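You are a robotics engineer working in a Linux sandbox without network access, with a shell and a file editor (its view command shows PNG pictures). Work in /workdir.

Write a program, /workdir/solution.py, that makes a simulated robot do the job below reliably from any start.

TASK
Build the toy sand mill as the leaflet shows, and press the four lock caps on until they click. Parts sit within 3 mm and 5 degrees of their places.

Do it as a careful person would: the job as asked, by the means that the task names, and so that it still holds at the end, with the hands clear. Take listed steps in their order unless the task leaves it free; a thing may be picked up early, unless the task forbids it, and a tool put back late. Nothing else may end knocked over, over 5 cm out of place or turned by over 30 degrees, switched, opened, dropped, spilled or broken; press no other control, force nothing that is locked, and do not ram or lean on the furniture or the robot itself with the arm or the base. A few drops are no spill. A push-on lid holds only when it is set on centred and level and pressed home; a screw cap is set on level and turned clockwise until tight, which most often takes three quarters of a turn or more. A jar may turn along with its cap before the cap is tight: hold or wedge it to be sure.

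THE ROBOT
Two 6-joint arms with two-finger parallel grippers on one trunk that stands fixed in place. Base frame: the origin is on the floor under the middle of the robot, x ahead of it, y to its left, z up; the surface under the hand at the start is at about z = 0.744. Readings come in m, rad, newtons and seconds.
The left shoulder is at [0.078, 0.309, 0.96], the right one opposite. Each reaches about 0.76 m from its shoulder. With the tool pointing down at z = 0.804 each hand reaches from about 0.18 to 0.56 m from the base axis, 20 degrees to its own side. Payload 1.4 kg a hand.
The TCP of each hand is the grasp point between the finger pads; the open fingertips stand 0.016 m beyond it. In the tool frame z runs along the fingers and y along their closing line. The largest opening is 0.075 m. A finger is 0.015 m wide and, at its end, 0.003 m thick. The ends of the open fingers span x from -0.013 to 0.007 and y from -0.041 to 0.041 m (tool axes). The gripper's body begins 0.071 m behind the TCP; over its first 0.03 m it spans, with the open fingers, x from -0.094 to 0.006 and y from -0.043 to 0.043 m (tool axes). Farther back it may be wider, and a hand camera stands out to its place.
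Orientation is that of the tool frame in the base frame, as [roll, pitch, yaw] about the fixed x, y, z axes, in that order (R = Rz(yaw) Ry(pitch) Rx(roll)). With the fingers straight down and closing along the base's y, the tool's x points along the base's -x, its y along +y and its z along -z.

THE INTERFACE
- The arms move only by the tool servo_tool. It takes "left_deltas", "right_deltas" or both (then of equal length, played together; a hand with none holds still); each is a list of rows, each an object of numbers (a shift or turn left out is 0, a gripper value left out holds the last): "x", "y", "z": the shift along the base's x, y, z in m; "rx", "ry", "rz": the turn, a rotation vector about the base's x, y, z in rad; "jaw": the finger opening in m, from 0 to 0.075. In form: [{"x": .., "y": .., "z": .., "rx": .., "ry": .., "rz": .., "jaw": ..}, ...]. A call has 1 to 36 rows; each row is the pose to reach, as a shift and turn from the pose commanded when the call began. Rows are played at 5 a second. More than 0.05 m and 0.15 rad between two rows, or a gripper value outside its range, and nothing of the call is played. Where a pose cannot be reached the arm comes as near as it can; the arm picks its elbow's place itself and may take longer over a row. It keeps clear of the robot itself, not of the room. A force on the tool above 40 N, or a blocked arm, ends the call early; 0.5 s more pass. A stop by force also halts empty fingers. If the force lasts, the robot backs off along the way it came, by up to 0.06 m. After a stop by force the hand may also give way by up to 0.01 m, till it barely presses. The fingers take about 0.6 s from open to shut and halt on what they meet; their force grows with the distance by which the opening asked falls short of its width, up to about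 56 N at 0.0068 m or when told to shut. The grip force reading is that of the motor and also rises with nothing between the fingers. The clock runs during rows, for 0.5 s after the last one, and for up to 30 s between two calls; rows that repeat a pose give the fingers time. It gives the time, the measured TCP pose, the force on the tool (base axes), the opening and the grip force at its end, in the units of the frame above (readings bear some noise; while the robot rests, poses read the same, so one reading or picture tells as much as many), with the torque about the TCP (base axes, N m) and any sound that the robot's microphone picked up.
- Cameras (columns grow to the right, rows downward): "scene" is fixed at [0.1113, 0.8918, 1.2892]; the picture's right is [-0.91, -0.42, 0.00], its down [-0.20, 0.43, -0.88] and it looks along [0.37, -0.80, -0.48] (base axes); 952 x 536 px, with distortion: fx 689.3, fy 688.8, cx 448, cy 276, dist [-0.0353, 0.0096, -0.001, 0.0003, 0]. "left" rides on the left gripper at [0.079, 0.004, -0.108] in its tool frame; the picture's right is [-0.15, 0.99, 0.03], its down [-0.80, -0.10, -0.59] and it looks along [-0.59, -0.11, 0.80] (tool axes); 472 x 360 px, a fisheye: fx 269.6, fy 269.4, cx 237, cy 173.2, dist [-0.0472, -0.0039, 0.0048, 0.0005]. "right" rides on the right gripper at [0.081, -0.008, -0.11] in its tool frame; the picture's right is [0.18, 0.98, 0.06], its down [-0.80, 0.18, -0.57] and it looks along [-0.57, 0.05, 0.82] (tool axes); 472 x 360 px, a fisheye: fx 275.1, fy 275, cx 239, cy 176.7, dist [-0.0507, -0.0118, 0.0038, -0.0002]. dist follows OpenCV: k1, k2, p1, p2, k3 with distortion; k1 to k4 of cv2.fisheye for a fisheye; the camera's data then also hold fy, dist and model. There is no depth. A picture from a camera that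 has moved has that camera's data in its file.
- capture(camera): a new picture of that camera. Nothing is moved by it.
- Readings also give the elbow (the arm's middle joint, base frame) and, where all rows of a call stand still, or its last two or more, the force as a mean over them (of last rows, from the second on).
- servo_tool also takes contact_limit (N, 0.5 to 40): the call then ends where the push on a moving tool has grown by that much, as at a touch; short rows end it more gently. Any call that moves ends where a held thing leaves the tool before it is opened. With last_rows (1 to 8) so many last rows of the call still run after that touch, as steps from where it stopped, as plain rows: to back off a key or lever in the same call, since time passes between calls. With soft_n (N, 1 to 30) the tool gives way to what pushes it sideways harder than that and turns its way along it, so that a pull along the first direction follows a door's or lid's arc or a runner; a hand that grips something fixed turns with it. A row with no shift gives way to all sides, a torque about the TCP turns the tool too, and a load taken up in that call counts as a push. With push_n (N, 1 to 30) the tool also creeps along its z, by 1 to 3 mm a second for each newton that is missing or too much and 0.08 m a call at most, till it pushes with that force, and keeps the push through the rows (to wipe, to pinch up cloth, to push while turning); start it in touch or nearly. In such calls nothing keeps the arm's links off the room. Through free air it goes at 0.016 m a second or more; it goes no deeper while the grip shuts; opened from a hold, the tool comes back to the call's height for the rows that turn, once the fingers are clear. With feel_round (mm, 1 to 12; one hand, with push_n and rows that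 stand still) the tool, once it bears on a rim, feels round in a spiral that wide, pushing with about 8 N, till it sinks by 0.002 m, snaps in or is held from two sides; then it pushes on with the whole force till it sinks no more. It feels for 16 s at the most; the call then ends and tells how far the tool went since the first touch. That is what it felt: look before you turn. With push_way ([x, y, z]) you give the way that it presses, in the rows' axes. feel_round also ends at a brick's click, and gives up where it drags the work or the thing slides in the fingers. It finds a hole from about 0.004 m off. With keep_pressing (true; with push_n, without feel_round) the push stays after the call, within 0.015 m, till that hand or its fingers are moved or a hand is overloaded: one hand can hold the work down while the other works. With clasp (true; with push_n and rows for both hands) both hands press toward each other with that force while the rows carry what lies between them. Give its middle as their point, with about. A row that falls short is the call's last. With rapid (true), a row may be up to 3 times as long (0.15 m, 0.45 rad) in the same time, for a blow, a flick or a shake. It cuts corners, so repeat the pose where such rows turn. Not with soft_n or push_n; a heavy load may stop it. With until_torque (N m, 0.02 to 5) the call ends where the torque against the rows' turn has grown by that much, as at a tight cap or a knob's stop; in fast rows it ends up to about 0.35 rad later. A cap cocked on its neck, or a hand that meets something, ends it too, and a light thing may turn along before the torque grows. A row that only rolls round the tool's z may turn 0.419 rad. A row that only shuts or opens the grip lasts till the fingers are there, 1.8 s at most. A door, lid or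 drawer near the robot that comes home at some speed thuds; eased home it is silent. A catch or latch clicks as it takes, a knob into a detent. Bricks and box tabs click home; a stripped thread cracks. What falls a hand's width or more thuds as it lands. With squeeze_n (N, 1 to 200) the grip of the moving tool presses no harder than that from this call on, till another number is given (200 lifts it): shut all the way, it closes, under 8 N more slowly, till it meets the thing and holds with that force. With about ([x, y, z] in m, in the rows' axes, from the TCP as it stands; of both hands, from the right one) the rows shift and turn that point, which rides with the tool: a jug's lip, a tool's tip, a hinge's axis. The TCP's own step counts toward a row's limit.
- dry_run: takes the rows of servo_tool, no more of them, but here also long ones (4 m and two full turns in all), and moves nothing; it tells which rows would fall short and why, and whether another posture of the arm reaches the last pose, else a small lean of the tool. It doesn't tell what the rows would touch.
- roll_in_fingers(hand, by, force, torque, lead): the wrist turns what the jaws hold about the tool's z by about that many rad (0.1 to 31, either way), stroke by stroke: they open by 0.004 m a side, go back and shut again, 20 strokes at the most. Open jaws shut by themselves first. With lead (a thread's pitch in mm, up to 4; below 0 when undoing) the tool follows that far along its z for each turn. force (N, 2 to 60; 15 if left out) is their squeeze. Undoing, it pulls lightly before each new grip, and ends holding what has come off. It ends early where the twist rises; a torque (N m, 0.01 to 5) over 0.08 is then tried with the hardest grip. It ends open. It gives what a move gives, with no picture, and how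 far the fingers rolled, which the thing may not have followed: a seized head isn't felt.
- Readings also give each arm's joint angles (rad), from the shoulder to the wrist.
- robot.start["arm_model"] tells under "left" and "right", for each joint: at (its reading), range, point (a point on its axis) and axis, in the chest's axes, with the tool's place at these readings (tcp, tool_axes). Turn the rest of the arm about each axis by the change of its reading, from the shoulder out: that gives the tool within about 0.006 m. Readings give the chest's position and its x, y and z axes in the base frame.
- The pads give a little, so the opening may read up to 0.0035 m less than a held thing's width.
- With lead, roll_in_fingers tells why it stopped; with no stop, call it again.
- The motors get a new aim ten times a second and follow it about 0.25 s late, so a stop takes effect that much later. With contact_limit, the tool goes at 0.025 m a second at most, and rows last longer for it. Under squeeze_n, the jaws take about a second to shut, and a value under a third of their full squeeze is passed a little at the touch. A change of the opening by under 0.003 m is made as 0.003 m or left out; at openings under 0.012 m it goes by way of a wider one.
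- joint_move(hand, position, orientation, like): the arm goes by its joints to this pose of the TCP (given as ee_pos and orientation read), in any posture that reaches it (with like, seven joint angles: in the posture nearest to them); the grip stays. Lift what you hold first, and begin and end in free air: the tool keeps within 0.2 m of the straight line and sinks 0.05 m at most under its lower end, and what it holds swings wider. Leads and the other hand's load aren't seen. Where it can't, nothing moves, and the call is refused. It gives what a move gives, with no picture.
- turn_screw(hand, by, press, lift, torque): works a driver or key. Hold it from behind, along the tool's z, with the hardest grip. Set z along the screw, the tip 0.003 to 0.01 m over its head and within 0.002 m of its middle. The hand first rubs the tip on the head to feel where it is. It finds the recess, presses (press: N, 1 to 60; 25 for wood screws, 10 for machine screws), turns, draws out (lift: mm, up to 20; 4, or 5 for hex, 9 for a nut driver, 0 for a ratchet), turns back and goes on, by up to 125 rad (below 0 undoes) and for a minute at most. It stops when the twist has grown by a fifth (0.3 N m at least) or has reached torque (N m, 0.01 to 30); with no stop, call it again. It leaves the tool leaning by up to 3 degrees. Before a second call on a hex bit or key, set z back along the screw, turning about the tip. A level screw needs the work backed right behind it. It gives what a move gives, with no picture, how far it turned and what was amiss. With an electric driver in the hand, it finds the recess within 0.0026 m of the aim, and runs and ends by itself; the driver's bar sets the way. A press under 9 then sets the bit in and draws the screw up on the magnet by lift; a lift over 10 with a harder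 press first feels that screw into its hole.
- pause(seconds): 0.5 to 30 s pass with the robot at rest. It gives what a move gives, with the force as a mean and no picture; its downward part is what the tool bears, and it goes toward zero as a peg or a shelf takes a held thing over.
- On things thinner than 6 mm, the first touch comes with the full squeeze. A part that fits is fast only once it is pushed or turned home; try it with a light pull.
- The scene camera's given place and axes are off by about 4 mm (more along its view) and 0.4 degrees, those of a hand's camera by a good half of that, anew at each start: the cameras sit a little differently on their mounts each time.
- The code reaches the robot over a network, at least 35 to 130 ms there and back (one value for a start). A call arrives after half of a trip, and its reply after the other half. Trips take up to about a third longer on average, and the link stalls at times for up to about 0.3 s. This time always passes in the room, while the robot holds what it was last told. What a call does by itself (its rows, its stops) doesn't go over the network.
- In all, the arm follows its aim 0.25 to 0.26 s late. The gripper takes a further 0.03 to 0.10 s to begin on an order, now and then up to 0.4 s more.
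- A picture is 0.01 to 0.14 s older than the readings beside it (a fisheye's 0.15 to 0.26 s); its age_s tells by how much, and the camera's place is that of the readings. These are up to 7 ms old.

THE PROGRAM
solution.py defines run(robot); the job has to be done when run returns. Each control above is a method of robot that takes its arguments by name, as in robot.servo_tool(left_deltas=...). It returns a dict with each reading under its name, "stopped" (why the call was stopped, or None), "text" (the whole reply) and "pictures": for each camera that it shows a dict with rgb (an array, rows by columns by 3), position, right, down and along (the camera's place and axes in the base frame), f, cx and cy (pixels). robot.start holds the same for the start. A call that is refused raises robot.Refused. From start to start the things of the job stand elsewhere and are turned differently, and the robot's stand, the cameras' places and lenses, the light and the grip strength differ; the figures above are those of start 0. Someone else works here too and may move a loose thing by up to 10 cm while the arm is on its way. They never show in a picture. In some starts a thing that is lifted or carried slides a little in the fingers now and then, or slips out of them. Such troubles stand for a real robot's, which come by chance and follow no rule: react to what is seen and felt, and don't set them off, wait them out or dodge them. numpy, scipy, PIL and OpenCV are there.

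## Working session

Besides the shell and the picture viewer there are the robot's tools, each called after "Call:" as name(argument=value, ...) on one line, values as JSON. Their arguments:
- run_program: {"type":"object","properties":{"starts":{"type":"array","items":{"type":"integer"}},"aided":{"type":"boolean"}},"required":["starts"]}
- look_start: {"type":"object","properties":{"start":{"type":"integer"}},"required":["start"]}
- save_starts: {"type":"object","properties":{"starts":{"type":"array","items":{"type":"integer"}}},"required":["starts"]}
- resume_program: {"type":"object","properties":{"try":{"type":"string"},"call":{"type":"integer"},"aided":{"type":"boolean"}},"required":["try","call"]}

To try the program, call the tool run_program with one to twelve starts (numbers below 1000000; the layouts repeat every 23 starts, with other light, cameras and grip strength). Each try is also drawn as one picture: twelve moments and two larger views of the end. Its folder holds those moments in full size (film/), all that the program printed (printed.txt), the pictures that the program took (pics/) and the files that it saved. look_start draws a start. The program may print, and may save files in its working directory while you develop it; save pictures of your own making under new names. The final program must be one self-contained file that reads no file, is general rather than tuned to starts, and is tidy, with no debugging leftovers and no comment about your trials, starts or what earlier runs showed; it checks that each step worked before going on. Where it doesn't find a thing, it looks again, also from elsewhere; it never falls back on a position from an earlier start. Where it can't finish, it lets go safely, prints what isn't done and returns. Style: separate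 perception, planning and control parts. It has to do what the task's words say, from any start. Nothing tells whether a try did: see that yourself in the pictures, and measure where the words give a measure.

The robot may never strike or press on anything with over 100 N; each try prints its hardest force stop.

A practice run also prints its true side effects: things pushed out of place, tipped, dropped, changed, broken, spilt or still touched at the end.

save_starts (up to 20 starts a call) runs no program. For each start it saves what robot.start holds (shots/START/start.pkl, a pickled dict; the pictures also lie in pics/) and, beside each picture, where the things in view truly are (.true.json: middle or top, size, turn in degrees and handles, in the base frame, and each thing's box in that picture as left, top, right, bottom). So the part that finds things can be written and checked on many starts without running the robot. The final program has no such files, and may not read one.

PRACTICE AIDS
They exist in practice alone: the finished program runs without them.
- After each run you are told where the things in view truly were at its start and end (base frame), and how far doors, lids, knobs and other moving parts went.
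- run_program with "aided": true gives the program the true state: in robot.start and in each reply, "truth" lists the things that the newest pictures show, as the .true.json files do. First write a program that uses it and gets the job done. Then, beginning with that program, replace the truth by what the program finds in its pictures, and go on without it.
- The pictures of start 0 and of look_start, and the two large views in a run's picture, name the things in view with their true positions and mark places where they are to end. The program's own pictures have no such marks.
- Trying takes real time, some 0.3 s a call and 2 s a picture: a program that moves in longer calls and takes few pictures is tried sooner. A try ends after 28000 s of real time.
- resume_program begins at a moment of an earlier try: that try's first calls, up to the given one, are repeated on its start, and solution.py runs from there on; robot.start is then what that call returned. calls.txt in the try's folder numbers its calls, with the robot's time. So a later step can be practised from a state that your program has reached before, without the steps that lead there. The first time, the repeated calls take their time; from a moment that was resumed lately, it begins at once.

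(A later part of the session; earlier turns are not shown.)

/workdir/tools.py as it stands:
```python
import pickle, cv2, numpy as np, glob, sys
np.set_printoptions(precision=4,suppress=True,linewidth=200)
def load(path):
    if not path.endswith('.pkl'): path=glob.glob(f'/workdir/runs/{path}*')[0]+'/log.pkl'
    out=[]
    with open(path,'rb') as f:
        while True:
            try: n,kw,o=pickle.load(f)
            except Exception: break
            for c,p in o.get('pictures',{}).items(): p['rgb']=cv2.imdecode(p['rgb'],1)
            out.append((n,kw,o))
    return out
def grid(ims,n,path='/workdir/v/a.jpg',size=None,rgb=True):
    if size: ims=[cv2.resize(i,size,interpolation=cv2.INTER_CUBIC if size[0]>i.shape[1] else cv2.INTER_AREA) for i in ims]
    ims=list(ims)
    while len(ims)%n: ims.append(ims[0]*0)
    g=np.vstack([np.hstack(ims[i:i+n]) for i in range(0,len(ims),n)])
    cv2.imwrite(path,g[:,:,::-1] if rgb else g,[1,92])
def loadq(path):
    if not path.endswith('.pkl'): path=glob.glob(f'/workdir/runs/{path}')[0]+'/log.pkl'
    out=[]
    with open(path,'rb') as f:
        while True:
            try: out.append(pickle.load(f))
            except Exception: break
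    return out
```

Call:
run_program(starts=[8,11,16,17,2,5,1,19], aided=true)

```text
start 8: the program ran to its end; ended at 1104 s after 528 calls; force stops 0; side effects: none; picture: runs/010_start8/film.png
truly, at the start (base frame, m): mill base middle [0.428, 0.09, 0.754], turned -2.0 degrees; short side frame middle [0.636, 0.181, 0.777], turned 100.0 degrees; short side frame middle [0.375, 0.262, 0.777], turned -66.0 degrees; big paddle wheel middle [0.745, -0.225, 0.776], turned 143.0 degrees; tall side frame middle [0.455, 0.246, 0.791], turned -86.0 degrees; tall side frame middle [0.317, 0.291, 0.791], turned 83.0 degrees; small paddle wheel middle [0.649, 0.004, 0.767], turned 94.0 degrees; top deck middle [0.542, -0.085, 0.752], turned 4.0 degrees; sand hopper middle [0.541, 0.401, 0.769], turned 125.0 degrees; hopper sieve middle [0.697, -0.37, 0.753], turned 78.0 degrees; lock cap middle [0.456, -0.331, 0.75], turned 24.0 degrees; lock cap middle [0.409, -0.231, 0.75], turned -149.0 degrees; lock cap middle [0.398, -0.055, 0.75], turned -36.0 degrees; lock cap middle [0.4, -0.288, 0.75], turned -147.0 degrees
truly, at the end (base frame, m): mill base middle [0.428, 0.09, 0.754], turned -2.0 degrees; short side frame middle [0.427, 0.055, 0.788], turned 178.0 degrees; short side frame middle [0.429, 0.125, 0.788], turned -2.0 degrees; big paddle wheel middle [0.429, 0.092, 0.795], turned 178.0 degrees; tall side frame middle [0.429, 0.125, 0.86], turned -2.0 degrees; tall side frame middle [0.427, 0.055, 0.86], turned -2.0 degrees; small paddle wheel middle [0.428, 0.091, 0.862], turned 178.0 degrees; top deck middle [0.428, 0.09, 0.904], turned -2.0 degrees; sand hopper middle [0.428, 0.09, 0.928], turned 115.0 degrees; hopper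 sieve middle [0.427, 0.09, 0.96], turned 127.0 degrees; lock cap middle [0.466, 0.053, 0.908], turned 62.0 degrees; lock cap middle [0.39, 0.126, 0.908], turned -130.0 degrees; lock cap middle [0.468, 0.124, 0.908], turned 14.0 degrees; lock cap middle [0.388, 0.057, 0.908], turned -103.0 degrees
Setback: the sand hopper has moved
Setback: the hopper sieve doesn't seem to sit right
Setback: no way is seen to fit a hopper sieve
Setback: no way is seen to fit a hopper sieve
Setback: no way is seen to fit a hopper sieve
Setback: no way is seen to fit a hopper sieve
Setback: no way is seen to fit a hopper sieve
Setback: no way is seen to fit a hopper sieve
Setback: no way is seen to fit a hopper sieve
Setback: no way is seen to fit a hopper sieve
Setback: no way is seen to fit a hopper sieve
Not fitted: hopper sieve

start 11: the program ran to its end; ended at 1047 s after 551 calls; force stops 0; side effects: none; picture: runs/010_start11/film.png
truly, at the start (base frame, m): mill base middle [0.573, -0.35, 0.747], turned 10.0 degrees; short side frame middle [0.703, -0.172, 0.769], turned 57.0 degrees; short side frame middle [0.816, -0.24, 0.769], turned -115.0 degrees; big paddle wheel middle [0.743, -0.038, 0.769], turned -169.0 degrees; tall side frame middle [0.482, -0.071, 0.784], turned -1.0 degrees; tall side frame middle [0.657, -0.144, 0.784], turned 53.0 degrees; small paddle wheel middle [0.407, -0.724, 0.76], turned 29.0 degrees; top deck middle [0.465, -0.519, 0.745], turned 108.0 degrees; sand hopper middle [0.35, -0.355, 0.762], turned -115.0 degrees; hopper sieve middle [0.297, -0.49, 0.746], turned -14.0 degrees; lock cap middle [0.374, -0.633, 0.743], turned 107.0 degrees; lock cap middle [0.326, -0.201, 0.743], turned 1.0 degrees; lock cap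 middle [0.416, -0.303, 0.743], turned -138.0 degrees
truly, at the end (base frame, m): mill base middle [0.573, -0.35, 0.747], turned 10.0 degrees; short side frame middle [0.567, -0.316, 0.781], turned 10.0 degrees; short side frame middle [0.579, -0.384, 0.781], turned -170.0 degrees; big paddle wheel middle [0.573, -0.349, 0.787], turned -170.0 degrees; tall side frame middle [0.579, -0.384, 0.851], turned 10.0 degrees; tall side frame middle [0.566, -0.316, 0.851], turned 10.0 degrees; small paddle wheel middle [0.573, -0.351, 0.854], turned 10.0 degrees; top deck middle [0.572, -0.35, 0.895], turned -170.0 degrees; sand hopper middle [0.571, -0.35, 0.919], turned 172.0 degrees; hopper sieve middle [0.57, -0.35, 0.95], turned -24.0 degrees; lock cap middle [0.617, -0.377, 0.899], turned 78.0 degrees; lock cap middle [0.604, -0.309, 0.899], turned 173.0 degrees; lock cap middle [0.528, -0.322, 0.899], turned -104.0 degrees
Setback: the short side frame has moved
Setback: the hopper sieve doesn't seem to sit right
Setback: no way is seen to fit a hopper sieve
Setback: no way is seen to fit a hopper sieve
Setback: no way is seen to fit a hopper sieve
Setback: no way is seen to fit a hopper sieve
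Setback: no way is seen to fit a hopper sieve
Setback: no way is seen to fit a hopper sieve
Setback: no way is seen to fit a hopper sieve
Setback: no way is seen to fit a hopper sieve
Setback: no way is seen to fit a hopper sieve
Not fitted: hopper sieve

start 16: the program ran to its end; ended at 1425 s after 898 calls; force stops 0; side effects: none; picture: runs/010_start16/film.png
truly, at the start (base frame, m): mill base middle [0.59, -0.016, 0.743], turned -114.0 degrees; short side frame middle [0.439, 0.279, 0.764], turned 5.0 degrees; short side frame middle [0.473, 0.179, 0.764], turned 105.0 degrees; big paddle wheel middle [0.421, -0.126, 0.764], turned 122.0 degrees; tall side frame middle [0.558, 0.363, 0.778], turned 5.0 degrees; tall side frame middle [0.536, 0.202, 0.778], turned -75.0 degrees; small paddle wheel middle [0.443, 0.387, 0.755], turned 113.0 degrees; top deck middle [0.786, -0.198, 0.741], turned 108.0 degrees; sand hopper middle [0.627, -0.297, 0.757], turned 162.0 degrees; hopper sieve middle [0.381, -0.312, 0.742], turned 173.0 degrees; lock cap middle [0.47, -0.193, 0.739], turned -55.0 degrees; lock cap middle [0.622, -0.181, 0.739], turned 30.0 degrees; lock cap middle [0.447, -0.265, 0.739], turned 43.0 degrees; lock cap middle [0.563, -0.337, 0.739], turned -135.0 degrees
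truly, at the end (base frame, m): mill base middle [0.566, -0.032, 0.743], turned -129.0 degrees; short side frame middle [0.54, -0.012, 0.775], turned 51.0 degrees; short side frame middle [0.592, -0.054, 0.775], turned -129.0 degrees; big paddle wheel middle [0.567, -0.033, 0.782], turned -129.0 degrees; tall side frame middle [0.592, -0.054, 0.844], turned -129.0 degrees; tall side frame middle [0.54, -0.012, 0.844], turned -129.0 degrees; small paddle wheel middle [0.565, -0.033, 0.846], turned -129.0 degrees; top deck middle [0.565, -0.033, 0.887], turned -129.0 degrees; sand hopper middle [0.564, -0.033, 0.909], turned -161.0 degrees; hopper sieve middle [0.563, -0.034, 0.94], turned 133.0 degrees; lock cap middle [0.516, -0.041, 0.89], turned -34.0 degrees; lock cap middle [0.615, -0.025, 0.89], turned 69.0 degrees; lock cap middle [0.563, 0.017, 0.89], turned 87.0 degrees; lock cap middle [0.569, -0.083, 0.89], turned -101.0 degrees
Setback: the top deck doesn't go in
The sand mill is built, and all four caps clicked.
May not sit exactly in place: lock cap, lock cap, sand hopper

start 17: the program ran to its end; ended at 1092 s after 560 calls; force stops 0; side effects: none; picture: runs/010_start17/film.png
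truly, at the start (base frame, m): mill base middle [0.476, 0.057, 0.761], turned -162.0 degrees; short side frame middle [0.65, 0.143, 0.782], turned -3.0 degrees; short side frame middle [0.632, 0.206, 0.782], turned 12.0 degrees; big paddle wheel middle [0.476, -0.134, 0.782], turned 117.0 degrees; tall side frame middle [0.441, 0.264, 0.796], turned -118.0 degrees; tall side frame middle [0.623, 0.317, 0.796], turned -48.0 degrees; small paddle wheel middle [0.544, 0.447, 0.773], turned -26.0 degrees; top deck middle [0.666, 0.009, 0.759], turned -43.0 degrees; sand hopper middle [0.649, -0.235, 0.775], turned 5.0 degrees; hopper sieve middle [0.4, -0.371, 0.76], turned -68.0 degrees; lock cap middle [0.371, -0.245, 0.756], turned 31.0 degrees; lock cap middle [0.456, -0.229, 0.756], turned 177.0 degrees; lock cap middle [0.529, -0.391, 0.756], turned 65.0 degrees; lock cap middle [0.759, -0.116, 0.756], turned 163.0 degrees
truly, at the end (base frame, m): mill base middle [0.476, 0.057, 0.761], turned -162.0 degrees; short side frame middle [0.487, 0.025, 0.793], turned 18.0 degrees; short side frame middle [0.466, 0.089, 0.793], turned 18.0 degrees; big paddle wheel middle [0.478, 0.056, 0.8], turned -162.0 degrees; tall side frame middle [0.466, 0.089, 0.862], turned -162.0 degrees; tall side frame middle [0.487, 0.025, 0.862], turned 18.0 degrees; small paddle wheel middle [0.477, 0.058, 0.865], turned 18.0 degrees; top deck middle [0.477, 0.057, 0.905], turned 18.0 degrees; sand hopper middle [0.477, 0.058, 0.928], turned 38.0 degrees; lock cap middle [0.451, 0.013, 0.909], turned -165.0 degrees
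Setback: the sand hopper isn't where it was
Setback: the hopper sieve doesn't seem to sit right
Setback: no way is seen to fit a hopper sieve
Setback: no way is seen to fit a hopper sieve
Setback: no way is seen to fit a hopper sieve
Setback: no way is seen to fit a hopper sieve
Setback: no way is seen to fit a hopper sieve
Setback: no way is seen to fit a hopper sieve
Setback: no way is seen to fit a hopper sieve
Setback: no way is seen to fit a hopper sieve
Not fitted: hopper sieve
May not sit exactly in place: lock cap

start 2: the program ran to its end; ended at 1007 s after 659 calls; force stops 0; side effects: none; picture: runs/010_start2/film.png
truly, at the start (base frame, m): mill base middle [0.564, 0.124, 0.748], turned -64.0 degrees; short side frame middle [0.552, 0.365, 0.771], turned 81.0 degrees; short side frame middle [0.658, 0.406, 0.771], turned -107.0 degrees; big paddle wheel middle [0.331, -0.16, 0.771], turned -75.0 degrees; tall side frame middle [0.473, 0.367, 0.785], turned -59.0 degrees; tall side frame middle [0.304, 0.343, 0.785], turned 52.0 degrees; small paddle wheel middle [0.387, 0.201, 0.762], turned -14.0 degrees; top deck middle [0.529, -0.191, 0.747], turned 130.0 degrees; sand hopper middle [0.41, 0.482, 0.763], turned 97.0 degrees; hopper sieve middle [0.364, -0.026, 0.747], turned 163.0 degrees; lock cap middle [0.666, -0.074, 0.744], turned -110.0 degrees; lock cap middle [0.521, -0.096, 0.744], turned -17.0 degrees; lock cap middle [0.394, 0.033, 0.744], turned -109.0 degrees; lock cap middle [0.369, 0.069, 0.744], turned 83.0 degrees
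truly, at the end (base frame, m): mill base middle [0.564, 0.124, 0.748], turned -64.0 degrees; short side frame middle [0.533, 0.109, 0.783], turned -64.0 degrees; short side frame middle [0.596, 0.139, 0.783], turned -64.0 degrees; big paddle wheel middle [0.564, 0.123, 0.789], turned -64.0 degrees; tall side frame middle [0.533, 0.109, 0.854], turned -64.0 degrees; tall side frame middle [0.596, 0.139, 0.854], turned 116.0 degrees; small paddle wheel middle [0.564, 0.124, 0.856], turned -64.0 degrees; top deck middle [0.564, 0.124, 0.899], turned 116.0 degrees; sand hopper middle [0.564, 0.124, 0.922], turned 56.0 degrees; hopper sieve middle [0.563, 0.125, 0.954], turned -171.0 degrees; lock cap middle [0.516, 0.144, 0.902], turned -91.0 degrees; lock cap middle [0.613, 0.104, 0.902], turned 2.0 degrees; lock cap middle [0.55, 0.074, 0.902], turned -76.0 degrees; lock cap middle [0.579, 0.175, 0.902], turned 123.0 degrees
Setback: the lock cap doesn't go in
The sand mill is built, and all four caps clicked.

start 5: the program ran to its end; ended at 728 s after 430 calls; force stops 0; side effects: none; picture: runs/010_start5/film.png
truly, at the start (base frame, m): mill base middle [0.541, 0.117, 0.744], turned 89.0 degrees; short side frame middle [0.661, 0.148, 0.767], turned -107.0 degrees; short side frame middle [0.432, 0.454, 0.767], turned -158.0 degrees; big paddle wheel middle [0.341, -0.261, 0.766], turned -145.0 degrees; tall side frame middle [0.549, 0.328, 0.781], turned -113.0 degrees; tall side frame middle [0.593, 0.322, 0.781], turned -103.0 degrees; small paddle wheel middle [0.453, -0.292, 0.757], turned 50.0 degrees; top deck middle [0.343, 0.009, 0.742], turned -2.0 degrees; sand hopper middle [0.347, 0.349, 0.759], turned 25.0 degrees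; hopper sieve middle [0.49, -0.137, 0.743], turned 171.0 degrees; lock cap middle [0.354, -0.183, 0.739], turned -3.0 degrees; lock cap middle [0.669, -0.158, 0.739], turned 148.0 degrees; lock cap middle [0.377, -0.098, 0.739], turned 43.0 degrees; lock cap middle [0.605, -0.166, 0.739], turned 77.0 degrees
truly, at the end (base frame, m): mill base middle [0.542, 0.116, 0.744], turned 89.0 degrees; short side frame middle [0.578, 0.115, 0.778], turned -91.0 degrees; short side frame middle [0.507, 0.117, 0.778], turned 89.0 degrees; big paddle wheel middle [0.543, 0.116, 0.785], turned 89.0 degrees; tall side frame middle [0.507, 0.117, 0.85], turned -91.0 degrees; tall side frame middle [0.578, 0.115, 0.85], turned -91.0 degrees; small paddle wheel middle [0.542, 0.116, 0.853], turned -92.0 degrees; top deck middle [0.543, 0.116, 0.896], turned 89.0 degrees; sand hopper middle [0.542, 0.116, 0.92], turned 59.0 degrees; hopper sieve middle [0.541, 0.116, 0.952], turned -150.0 degrees; lock cap middle [0.579, 0.155, 0.9], turned 55.0 degrees; lock cap middle [0.507, 0.078, 0.9], turned 162.0 degrees; lock cap middle [0.508, 0.157, 0.9], turned 75.0 degrees; lock cap middle [0.577, 0.076, 0.9], turned 103.0 degrees
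The sand mill is built, and all four caps clicked.

start 1: the program ran to its end; ended at 1040 s after 584 calls; force stops 0; side effects: none; picture: runs/010_start1/film.png
truly, at the start (base frame, m): mill base middle [0.482, -0.018, 0.75], turned 172.0 degrees; short side frame middle [0.517, 0.129, 0.772], turned -113.0 degrees; short side frame middle [0.581, 0.14, 0.772], turned -97.0 degrees; big paddle wheel middle [0.64, -0.13, 0.772], turned 72.0 degrees; tall side frame middle [0.492, 0.388, 0.787], turned -108.0 degrees; tall side frame middle [0.458, 0.2, 0.787], turned -56.0 degrees; small paddle wheel middle [0.702, 0.321, 0.763], turned 114.0 degrees; top deck middle [0.399, -0.439, 0.749], turned -56.0 degrees; sand hopper middle [0.713, -0.493, 0.765], turned -105.0 degrees; hopper sieve middle [0.407, -0.312, 0.75], turned 137.0 degrees; lock cap middle [0.356, -0.277, 0.746], turned -159.0 degrees; lock cap middle [0.533, -0.157, 0.746], turned -63.0 degrees; lock cap middle [0.512, -0.434, 0.746], turned -87.0 degrees; lock cap middle [0.546, -0.294, 0.746], turned -46.0 degrees
truly, at the end (base frame, m): mill base middle [0.482, -0.017, 0.75], turned 172.0 degrees; short side frame middle [0.478, -0.051, 0.784], turned 172.0 degrees; short side frame middle [0.487, 0.017, 0.784], turned -8.0 degrees; big paddle wheel middle [0.483, -0.016, 0.79], turned -8.0 degrees; tall side frame middle [0.487, 0.017, 0.853], turned 172.0 degrees; tall side frame middle [0.478, -0.051, 0.853], turned -8.0 degrees; small paddle wheel middle [0.483, -0.017, 0.856], turned -8.0 degrees; top deck middle [0.482, -0.017, 0.897], turned -8.0 degrees; sand hopper middle [0.482, -0.017, 0.919], turned -41.0 degrees; hopper sieve middle [0.481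, -0.017, 0.951], turned -150.0 degrees; lock cap middle [0.44, -0.045, 0.9], turned -111.0 degrees; lock cap middle [0.45, 0.022, 0.9], turned -48.0 degrees; lock cap middle [0.515, -0.056, 0.9], turned -42.0 degrees; lock cap middle [0.525, 0.012, 0.9], turned -5.0 degrees
Setback: the small paddle wheel has moved
Setback: the hopper sieve doesn't seem to sit right
Setback: no way is seen to fit a hopper sieve
Setback: no way is seen to fit a hopper sieve
Setback: no way is seen to fit a hopper sieve
Setback: no way is seen to fit a hopper sieve
Setback: no way is seen to fit a hopper sieve
Setback: no way is seen to fit a hopper sieve
Setback: no way is seen to fit a hopper sieve
Setback: no way is seen to fit a hopper sieve
Setback: no way is seen to fit a hopper sieve
Not fitted: hopper sieve

start 19: the program ran to its end; ended at 924 s after 574 calls; force stops 0; side effects: none; picture: runs/010_start19/film.png
truly, at the start (base frame, m): mill base middle [0.483, 0.114, 0.761], turned -93.0 degrees; short side frame middle [0.494, -0.024, 0.783], turned 164.0 degrees; short side frame middle [0.625, 0.17, 0.783], turned -76.0 degrees; big paddle wheel middle [0.323, 0.204, 0.782], turned -75.0 degrees; tall side frame middle [0.485, 0.287, 0.796], turned -110.0 degrees; tall side frame middle [0.596, 0.372, 0.796], turned -49.0 degrees; small paddle wheel middle [0.707, 0.337, 0.774], turned 114.0 degrees; top deck middle [0.318, 0.044, 0.759], turned -103.0 degrees; sand hopper middle [0.659, -0.211, 0.775], turned -101.0 degrees; hopper sieve middle [0.415, -0.294, 0.76], turned 23.0 degrees; lock cap middle [0.587, -0.074, 0.757], turned -114.0 degrees; lock cap middle [0.584, -0.204, 0.757], turned 75.0 degrees; lock cap middle [0.296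, -0.326, 0.757], turned -20.0 degrees; lock cap middle [0.444, -0.227, 0.757], turned 74.0 degrees
truly, at the end (base frame, m): mill base middle [0.485, 0.113, 0.761], turned -94.0 degrees; short side frame middle [0.451, 0.115, 0.794], turned 86.0 degrees; short side frame middle [0.518, 0.111, 0.794], turned -94.0 degrees; big paddle wheel middle [0.484, 0.113, 0.8], turned -94.0 degrees; tall side frame middle [0.452, 0.115, 0.861], turned 86.0 degrees; tall side frame middle [0.518, 0.11, 0.861], turned -94.0 degrees; small paddle wheel middle [0.485, 0.113, 0.864], turned 86.0 degrees; top deck middle [0.485, 0.113, 0.904], turned -94.0 degrees; sand hopper middle [0.484, 0.113, 0.926], turned -64.0 degrees; hopper sieve middle [0.484, 0.113, 0.957], turned 97.0 degrees; lock cap middle [0.515, 0.073, 0.908], turned -88.0 degrees; lock cap middle [0.449, 0.078, 0.907], turned 113.0 degrees; lock cap middle [0.454, 0.152, 0.907], turned 10.0 degrees; lock cap middle [0.521, 0.147, 0.908], turned 120.0 degrees
Setback: the fingers don't get to the tall side frame
Setback: the small paddle wheel doesn't go in
Setback: the hopper sieve isn't where it was
The sand mill is built, and all four caps clicked.
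```

```bash
cd /workdir; cp -r src bak/src_010; for s in 8 11 17 1; do echo == $s; awk '/^MOVE hopper/{f=1} f' runs/010_start$s/dbg.txt | grep -v "settle\|  seen\|no way" | sed 's/  */ /g; s/array//g' | cut -c1-420 | tail -22; done
```

```text
== 8
 pic 197 scene sieve 0/0.00
 examined sieve [417.6 92.8 746.6] False [417.6 92.8 746.6] 1.0
 pic 198 right 
 pic 199 right 
 pic 200 right 
 pic 201 left 
 pic 202 left 
 pic 203 left 
 pic 204 left 
 pic 205 left 
 pic 206 left 
 pic 207 right 
 pic 208 right 
 pic 209 right 
 pic 210 left 
 pic 211 left 
 pic 212 left 
 pic 213 right 
 pic 214 right 
 pic 215 right 
NOT DONE ['hopper sieve'] []
END wall 1136 cpu 90
== 11
 pic 208 scene sieve 0/0.00
 examined sieve [ 575.7 -352.2 739.2] False [ 575.7 -352.2 739.2] 1.0
 pic 209 right 
 pic 210 right 
 pic 211 right 
 pic 212 right 
 pic 213 right 
 pic 214 left 
 pic 215 left 
 pic 216 left 
 pic 217 right 
 pic 218 right 
 pic 219 right 
 pic 220 right 
 pic 221 left 
 pic 222 left 
 pic 223 left 
 pic 224 left 
 pic 225 left 
 pic 226 left 
NOT DONE ['hopper sieve'] []
END wall 1138 cpu 92
== 17
 pic 217 scene sieve 0/0.00
 examined sieve [488. 53.6 750.1] False [488. 53.6 750.1] 1.0
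 pic 218 right 
 pic 219 right 
 pic 220 right 
 pic 221 left 
 pic 222 left 
 pic 223 left 
 pic 224 left 
 pic 225 left 
 pic 226 left 
 pic 227 right 
 pic 228 right 
 pic 229 right 
 pic 230 right 
 pic 231 right 
 pic 232 left 
 pic 233 left 
 pic 234 left 
 pic 235 right 
NOT DONE ['hopper sieve'] ['lock cap']
END wall 1267 cpu 103
== 1
 pic 224 scene sieve 0/0.00
 examined sieve [480.8 -22.1 741.1] False [480.8 -22.1 741.1] 1.0
 pic 225 right 
 pic 226 right 
 pic 227 right 
 pic 228 right 
 pic 229 left 
 pic 230 left 
 pic 231 left 
 pic 232 left 
 pic 233 left 
 pic 234 right 
 pic 235 right 
 pic 236 right 
 pic 237 right 
 pic 238 left 
 pic 239 left 
 pic 240 left 
 pic 241 left 
 pic 242 right 
NOT DONE ['hopper sieve'] []
END wall 1195 cpu 95
```

```bash
cd /workdir && for s in 8 11 17 1; do echo == $s; awk '/^MOVE sieve.*fit/{f=1} f' runs/010_start$s/dbg.txt | grep -v "settle\|  seen\|no way" | sed 's/  */ /g; s/array//g' | awk '{print} /INSPECT/{exit}' | cut -c1-460 ; done
```

```text
== 8
MOVE sieve right tilt 38 width 16 fit cost 1.3 [ 690.1 -365.3 746.6] -> [420.3 95. 953.3] call 393 wall 874 cpu 47
 pic 158 right sieve 97/1.00
 pic 159 right sieve 104/0.98
 gap 14.2 of 15.9
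 pic 160 right sieve 96/0.91
 pic 161 scene sieve 37/1.00
 in hand [-0.1 0.3 1.1 -2.5 -4.7 4.1] gap 14.2
 pic 162 right sieve 96/0.84 base 0/0.00 hopper 64/0.70
 pic 163 scene sieve 0/0.00 base 78/1.00 hopper 28/1.00
 pic 164 right sieve 96/0.82 base 0/0.00 hopper 47/0.80
 pic 165 scene sieve 0/0.00 base 78/1.00 hopper 16/0.93
 in [ 0.8 0.6 -0.9 5.4 -22.2 -30.2] [-2.4 -2. -0.3]
 push 3 [ 0.5 0.4 -1.6 3.9 -20.8 -30.3] [0. 0. 0.5]
 pic 166 right sieve 55/0.73 base 0/0.00 hopper 121/0.91
 pic 167 scene sieve 0/0.00 base 78/1.00 hopper 37/0.94
 RESULT [-2.3 -1. 2.4 91.3 30.6 32. ] [2.5 3. 5.5]
 TRUTH [ -1. -0. 214.2] z [202.4 226. ] yaw -51.0 tilt 0 base [0.428, 0.09, 0.754] -2.0
SETBACK the hopper sieve doesn't seem to sit right
 pic 168 left base 96/1.00 tall 2/1.00 tall 108/0.97 short 0/0.00 short 69/0.98 hopper 79/0.80 sieve 0/0.00 big 11/0.82 small 15/0.84 deck 73/0.93 cap 25/0.96 cap 26/1.00 cap 16/0.94 cap 8/0.95
 pic 169 scene base 78/1.00 tall 77/0.92 tall 16/1.00 short 58/0.93 short 11/0.91 hopper 38/0.96 sieve 0/0.00 big 11/0.54 small 9/0.87 deck 50/0.93 cap 5/1.00 cap 11/1.00 cap 16/1.00 cap 14/1.00
 pic 170 right base 42/1.00 tall 134/0.92 tall 9/1.00 short 69/0.76 short 4/0.52 hopper 48/0.63 sieve 0/0.00 big 23/0.58 small 18/0.78 deck 64/0.80 cap 16/1.00 cap 7/1.00 cap 24/0.92 cap 22/1.00
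 pic 171 scene base 78/1.00 tall 77/0.92 tall 16/1.00 short 58/0.91 short 11/0.92 hopper 18/1.00 sieve 0/0.00 big 12/0.53 small 9/0.78 deck 48/0.92 cap 0/0.00 cap 11/1.00 cap 16/1.00 cap 14/1.00
 INSPECT gone ['sieve'] [('short', ([0.2, 0.2, 0.3])), ('short', ([0.2, 0.2, 0.2])), ('big', ([1.5, 0.1, 0.7])), ('tall', ([0.6, 0.4, 0.4])), ('tall', ([0.6, 0.3, 0.6])), ('small', ([1. , 0.3, 0.4])), ('deck', ([0.4, 1.5, 0.2])), ('cap', ([0.3, 0.2, 1.3])), ('cap', ([0.1, 0.1, 2.4])), ('cap', ([0.4, 0.2, 1. ])), ('cap', ([0.1, 0. , 0.4])), ('hopper', ([0.1, 1.3, 0.1]))]
== 11
MOVE sieve right tilt 30 width 16 fit cost 0.9 [ 305.2 -496.1 739. ] -> [ 579.4 -352.4 943. ] call 419 wall 872 cpu 50
 pic 167 right sieve 96/0.99
 pic 168 right sieve 97/1.00
 gap 13.8 of 15.7
 pic 169 right sieve 94/0.88
 pic 170 scene sieve 0/0.00
 in hand [-0.4 -0.1 -1.4 6.9 8.5 -1.3] gap 13.8
 pic 171 right sieve 94/0.91 base 0/0.00 hopper 63/0.85
 pic 172 scene sieve 0/0.00 base 77/0.93 hopper 39/0.97
 pic 173 right sieve 94/0.76 base 0/0.00 hopper 51/0.89
 pic 174 scene sieve 0/0.00 base 77/0.95 hopper 19/0.95
 pic 175 right sieve 94/0.65 base 0/0.00 hopper 50/0.89
 pic 176 scene sieve 0/0.00 base 77/0.94 hopper 17/0.94
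 in [ 0.5 0.1 -3.6 10.2 -3.9 -77.2] [-1.5 0.3 0.6]
 push 3 [ 2.3 -0.1 -1.1 8.5 -10.8 -77.9] [0.2 0. 2.7]
 pic 177 right sieve 65/0.72 base 0/0.00 hopper 104/0.84
 pic 178 scene sieve 0/0.00 base 77/0.93 hopper 37/0.97
 RESULT [-3. 0. 3.5 76.8 46. 81.9] [2.4 4.3 5.1]
 TRUTH [ -2.9 0.5 214.1] z [203.1 226. ] yaw -34.0 tilt 0 base [0.573, -0.35, 0.747] 10.0
SETBACK the hopper sieve doesn't seem to sit right
 pic 179 right base 60/0.98 tall 104/1.00 tall 16/1.00 short 13/1.00 short 66/0.98 hopper 57/0.90 sieve 0/0.00 big 18/0.83 small 10/1.00 deck 76/0.83 cap 27/1.00 cap 0/0.00 cap 22/0.91 cap 24/1.00
 pic 180 scene base 77/0.94 tall 92/0.94 tall 33/0.91 short 19/0.93 short 63/0.98 hopper 36/0.98 sieve 0/0.00 big 21/0.90 small 10/0.73 deck 54/0.92 cap 14/1.00 cap 11/1.00 cap 0/0.00 cap 16/1.00
 pic 181 right base 49/0.99 tall 38/0.87 tall 69/0.94 short 51/0.91 short 29/0.99 hopper 62/0.87 sieve 0/0.00 big 46/0.81 small 14/0.64 deck 74/0.97 cap 24/0.96 cap 22/1.00 cap 28/1.00 cap 0/0.00
 pic 182 scene base 77/0.94 tall 92/0.95 tall 34/0.88 short 18/0.99 short 63/0.98 hopper 36/0.97 sieve 0/0.00 big 21/0.90 small 10/0.76 deck 54/0.94 cap 14/1.00 cap 11/1.00 cap 0/0.00 cap 16/1.00
 INSPECT gone ['sieve'] [('short', ([0.3, 0. , 0.3])), ('short', ([0.2, 0.3, 0.7])), ('big', ([0.8, 0.1, 0.2])), ('tall', ([0.3, 0.1, 0.3])), ('tall', ([0.6, 0.5, 0.3])), ('small', ([1.5, 0.2, 1.5])), ('deck', ([0.1, 1.5, 0.5])), ('cap', ([0.6, 0.4, 1.5])), ('cap', ([0.6, 0.1, 1.5])), ('cap', ([0.3, 0.1, 1.1])), ('cap', ([0.2, 0.1, 0.5])), ('hopper', ([1.7, 1. , 0.8]))]
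== 17
MOVE sieve right tilt 38 width 15 fit cost 1.5 [ 409.9 -374.9 750.2] -> [487.7 52.8 950.8] call 374 wall 857 cpu 50
 pic 150 right sieve 86/1.00
 pic 151 right sieve 94/0.97
 gap 13.4 of 15.4
 pic 152 right sieve 85/0.98
 pic 153 scene sieve 41/1.00
 in hand [ 0.3 -0.1 -0.2 2.2 -2.9 -4.6] gap 13.4
 pic 154 right sieve 85/0.89 base 5/1.00 hopper 61/0.76
 pic 155 scene sieve 0/0.00 base 63/0.98 hopper 32/0.80
 regain hopper
 pic 156 right sieve 85/0.84 base 10/1.00 hopper 24/0.69
 pic 157 scene sieve 0/0.00 base 63/0.98 hopper 17/0.00
SETBACK the sand hopper isn't where it was
 pic 158 left base 95/0.99 tall 4/1.00 tall 105/0.96 short 73/0.90 short 0/0.00 hopper 61/0.84 big 17/0.95 small 17/0.29 deck 73/0.99 cap 4/1.00 cap 26/1.00 cap 20/1.00 cap 24/1.00
 pic 159 scene base 55/0.98 tall 42/0.95 tall 18/0.83 short 18/1.00 short 35/0.89 hopper 0/0.00 big 37/0.80 small 21/0.52 deck 14/1.00 cap 6/1.00 cap 0/0.00 cap 0/0.00 cap 0/0.00
 pic 160 right base 92/0.96 tall 115/0.93 tall 19/0.89 short 14/0.97 short 81/0.88 hopper 47/0.84 big 17/0.72 small 14/0.83 deck 52/0.82 cap 22/0.95 cap 5/0.60 cap 22/0.86 cap 14/0.93
 pic 161 scene base 62/0.98 tall 72/0.97 tall 36/0.87 short 18/1.00 short 43/0.95 hopper 24/0.92 big 37/0.79 small 25/0.68 deck 48/0.75 cap 12/1.00 cap 0/0.00 cap 7/1.00 cap 12/1.00
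 INSPECT gone [] [('short', ([0.1, 0.3, 0.4])), ('short', ([0.5, 0.6, 0.3])), ('big', ([1.1, 0.3, 0.5])), ('tall', ([0.3, 0.2, 0.6])), ('tall', ([0.3, 0.6, 0.2])), ('small', ([1.3, 0.9, 0. ])), ('deck', ([0.3, 1.4, 0.8])), ('cap', ([0.9, 0.5, 1. ])), ('cap', ([0.4, 0.2, 3.2])), ('cap', ([0.3, 0.2, 2.6])), ('cap', ([0.2, 0.2, 1.9])), ('hopper', ([1.2, 1.4, 1.1]))]
== 1
MOVE sieve right tilt 30 width 15 fit cost 0.7 [ 408.5 -313.5 741.1] -> [483.6 -20.9 942.5] call 446 wall 928 cpu 51
 pic 181 right sieve 92/1.00
 pic 182 right sieve 95/0.98
 gap 13.9 of 15.4
 pic 183 right sieve 88/1.00
 pic 184 scene sieve 35/1.00
 in hand [ 0. -0.1 -0.1 1.1 -1.4 -3.3] gap 13.9
 pic 185 right sieve 89/0.90 base 0/0.00 hopper 60/0.93
 pic 186 scene sieve 0/0.00 base 70/0.99 hopper 33/0.97
 pic 187 right sieve 96/0.83 base 7/0.71 hopper 85/0.92
 pic 188 scene sieve 0/0.00 base 70/0.99 hopper 26/0.85
 pic 189 right sieve 91/0.76 base 3/0.67 hopper 49/0.98
 pic 190 scene sieve 0/0.00 base 70/0.99 hopper 16/0.88
 pic 191 right sieve 90/0.73 base 6/0.75 hopper 48/0.96
 pic 192 scene sieve 0/0.00 base 70/0.99 hopper 15/0.87
 in [ -0.4 -0.6 -5.2 7.9 -11.1 -4.4] [0.7 0.3 1.2]
 push 3 [ 1.2 0.1 -0.3 12.4 -17.7 -5.2] [-0.8 -0.3 1.5]
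 pic 193 right sieve 53/0.79 base 0/0.00 hopper 146/0.92
 pic 194 scene sieve 0/0.00 base 70/0.99 hopper 30/0.99
 RESULT [-3. -1.4 1.8 -4.5 7.9 7.1] [3. 2.7 0.5]
 TRUTH [ 1. 0.1 215.3] z [203.1 226.4] yaw 38.0 tilt 0 base [0.482, -0.017, 0.75] 172.0
SETBACK the hopper sieve doesn't seem to sit right
 pic 195 right base 48/0.98 tall 42/1.00 tall 41/0.98 short 22/1.00 short 28/0.90 hopper 79/0.83 sieve 0/0.00 big 78/0.75 small 31/0.71 deck 71/0.90 cap 26/1.00 cap 25/1.00 cap 11/1.00 cap 4/0.25
 pic 196 scene base 70/1.00 tall 76/0.97 tall 2/1.00 short 0/0.00 short 60/0.90 hopper 31/0.94 sieve 0/0.00 big 10/0.70 small 14/0.45 deck 33/0.80 cap 8/1.00 cap 11/1.00 cap 5/0.80 cap 10/1.00
 pic 197 right base 68/0.90 tall 105/0.88 tall 2/1.00 short 0/0.00 short 69/0.86 hopper 66/0.79 sieve 0/0.00 big 13/0.46 small 18/0.56 deck 71/0.95 cap 9/0.90 cap 25/1.00 cap 14/1.00 cap 26/0.84
 pic 198 scene base 70/1.00 tall 76/0.97 tall 2/1.00 short 0/0.00 short 60/0.90 hopper 28/0.93 sieve 0/0.00 big 10/0.70 small 14/0.44 deck 38/0.86 cap 8/1.00 cap 11/1.00 cap 5/0.80 cap 10/0.90
 INSPECT gone ['sieve'] [('short', ([0.1, 0.1, 0.2])), ('short', ([0.1, 0.2, 0.5])), ('big', ([0.5, 0.1, 0.3])), ('tall', ([0.2, 0.3, 0.6])), ('tall', ([0.5, 0.4, 0.1])), ('small', ([1.2, 0.3, 0.2])), ('deck', ([0.5, 1.1, 3. ])), ('cap', ([0.4, 0.4, 2.6])), ('cap', ([0.1, 0.2, 1.6])), ('cap', ([0.2, 0. , 2.4])), ('cap', ([0.2, 0.1, 1.3])), ('hopper', ([1.5, 0.4, 1.2]))]
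```

```bash
cd /workdir && cat g.py gz.py; python3 - <<'EOF'
import cv2, numpy as np
ims=[cv2.imread(f'/workdir/runs/010_start{s}/o/{n}.jpg') for s,n in [(8,166),(8,168),(11,177),(1,193)]]
cv2.imwrite('/workdir/v/a.jpg',np.vstack([np.hstack(ims[:2]),np.hstack(ims[2:])]))
EOF
```

```text
from tools import *
d=glob.glob(f'/workdir/runs/{sys.argv[1]}')[0];ims=[cv2.imread(f'{d}/o/{int(n):03d}.jpg') for n in sys.argv[2:]]
n=len(ims);grid(ims,min(n,2 if n<=4 else 3 if n<=9 else 4),size=(944,720) if n<=2 else (755,576) if n<=4 else (590,450) if n<=9 else (472,360),rgb=False)
from tools import *
# cropped overlays: gc.py run n n n
d=glob.glob(f'/workdir/runs/{sys.argv[1]}')[0];ims=[cv2.imread(f'{d}/o/{int(n):03d}.jpg')[110:410,280:660] for n in sys.argv[2:]]
for im,n in zip(ims,sys.argv[2:]): cv2.putText(im,n,(5,20),0,0.6,(255,255,255),2)
grid(ims,min(len(ims),4),rgb=False)
```

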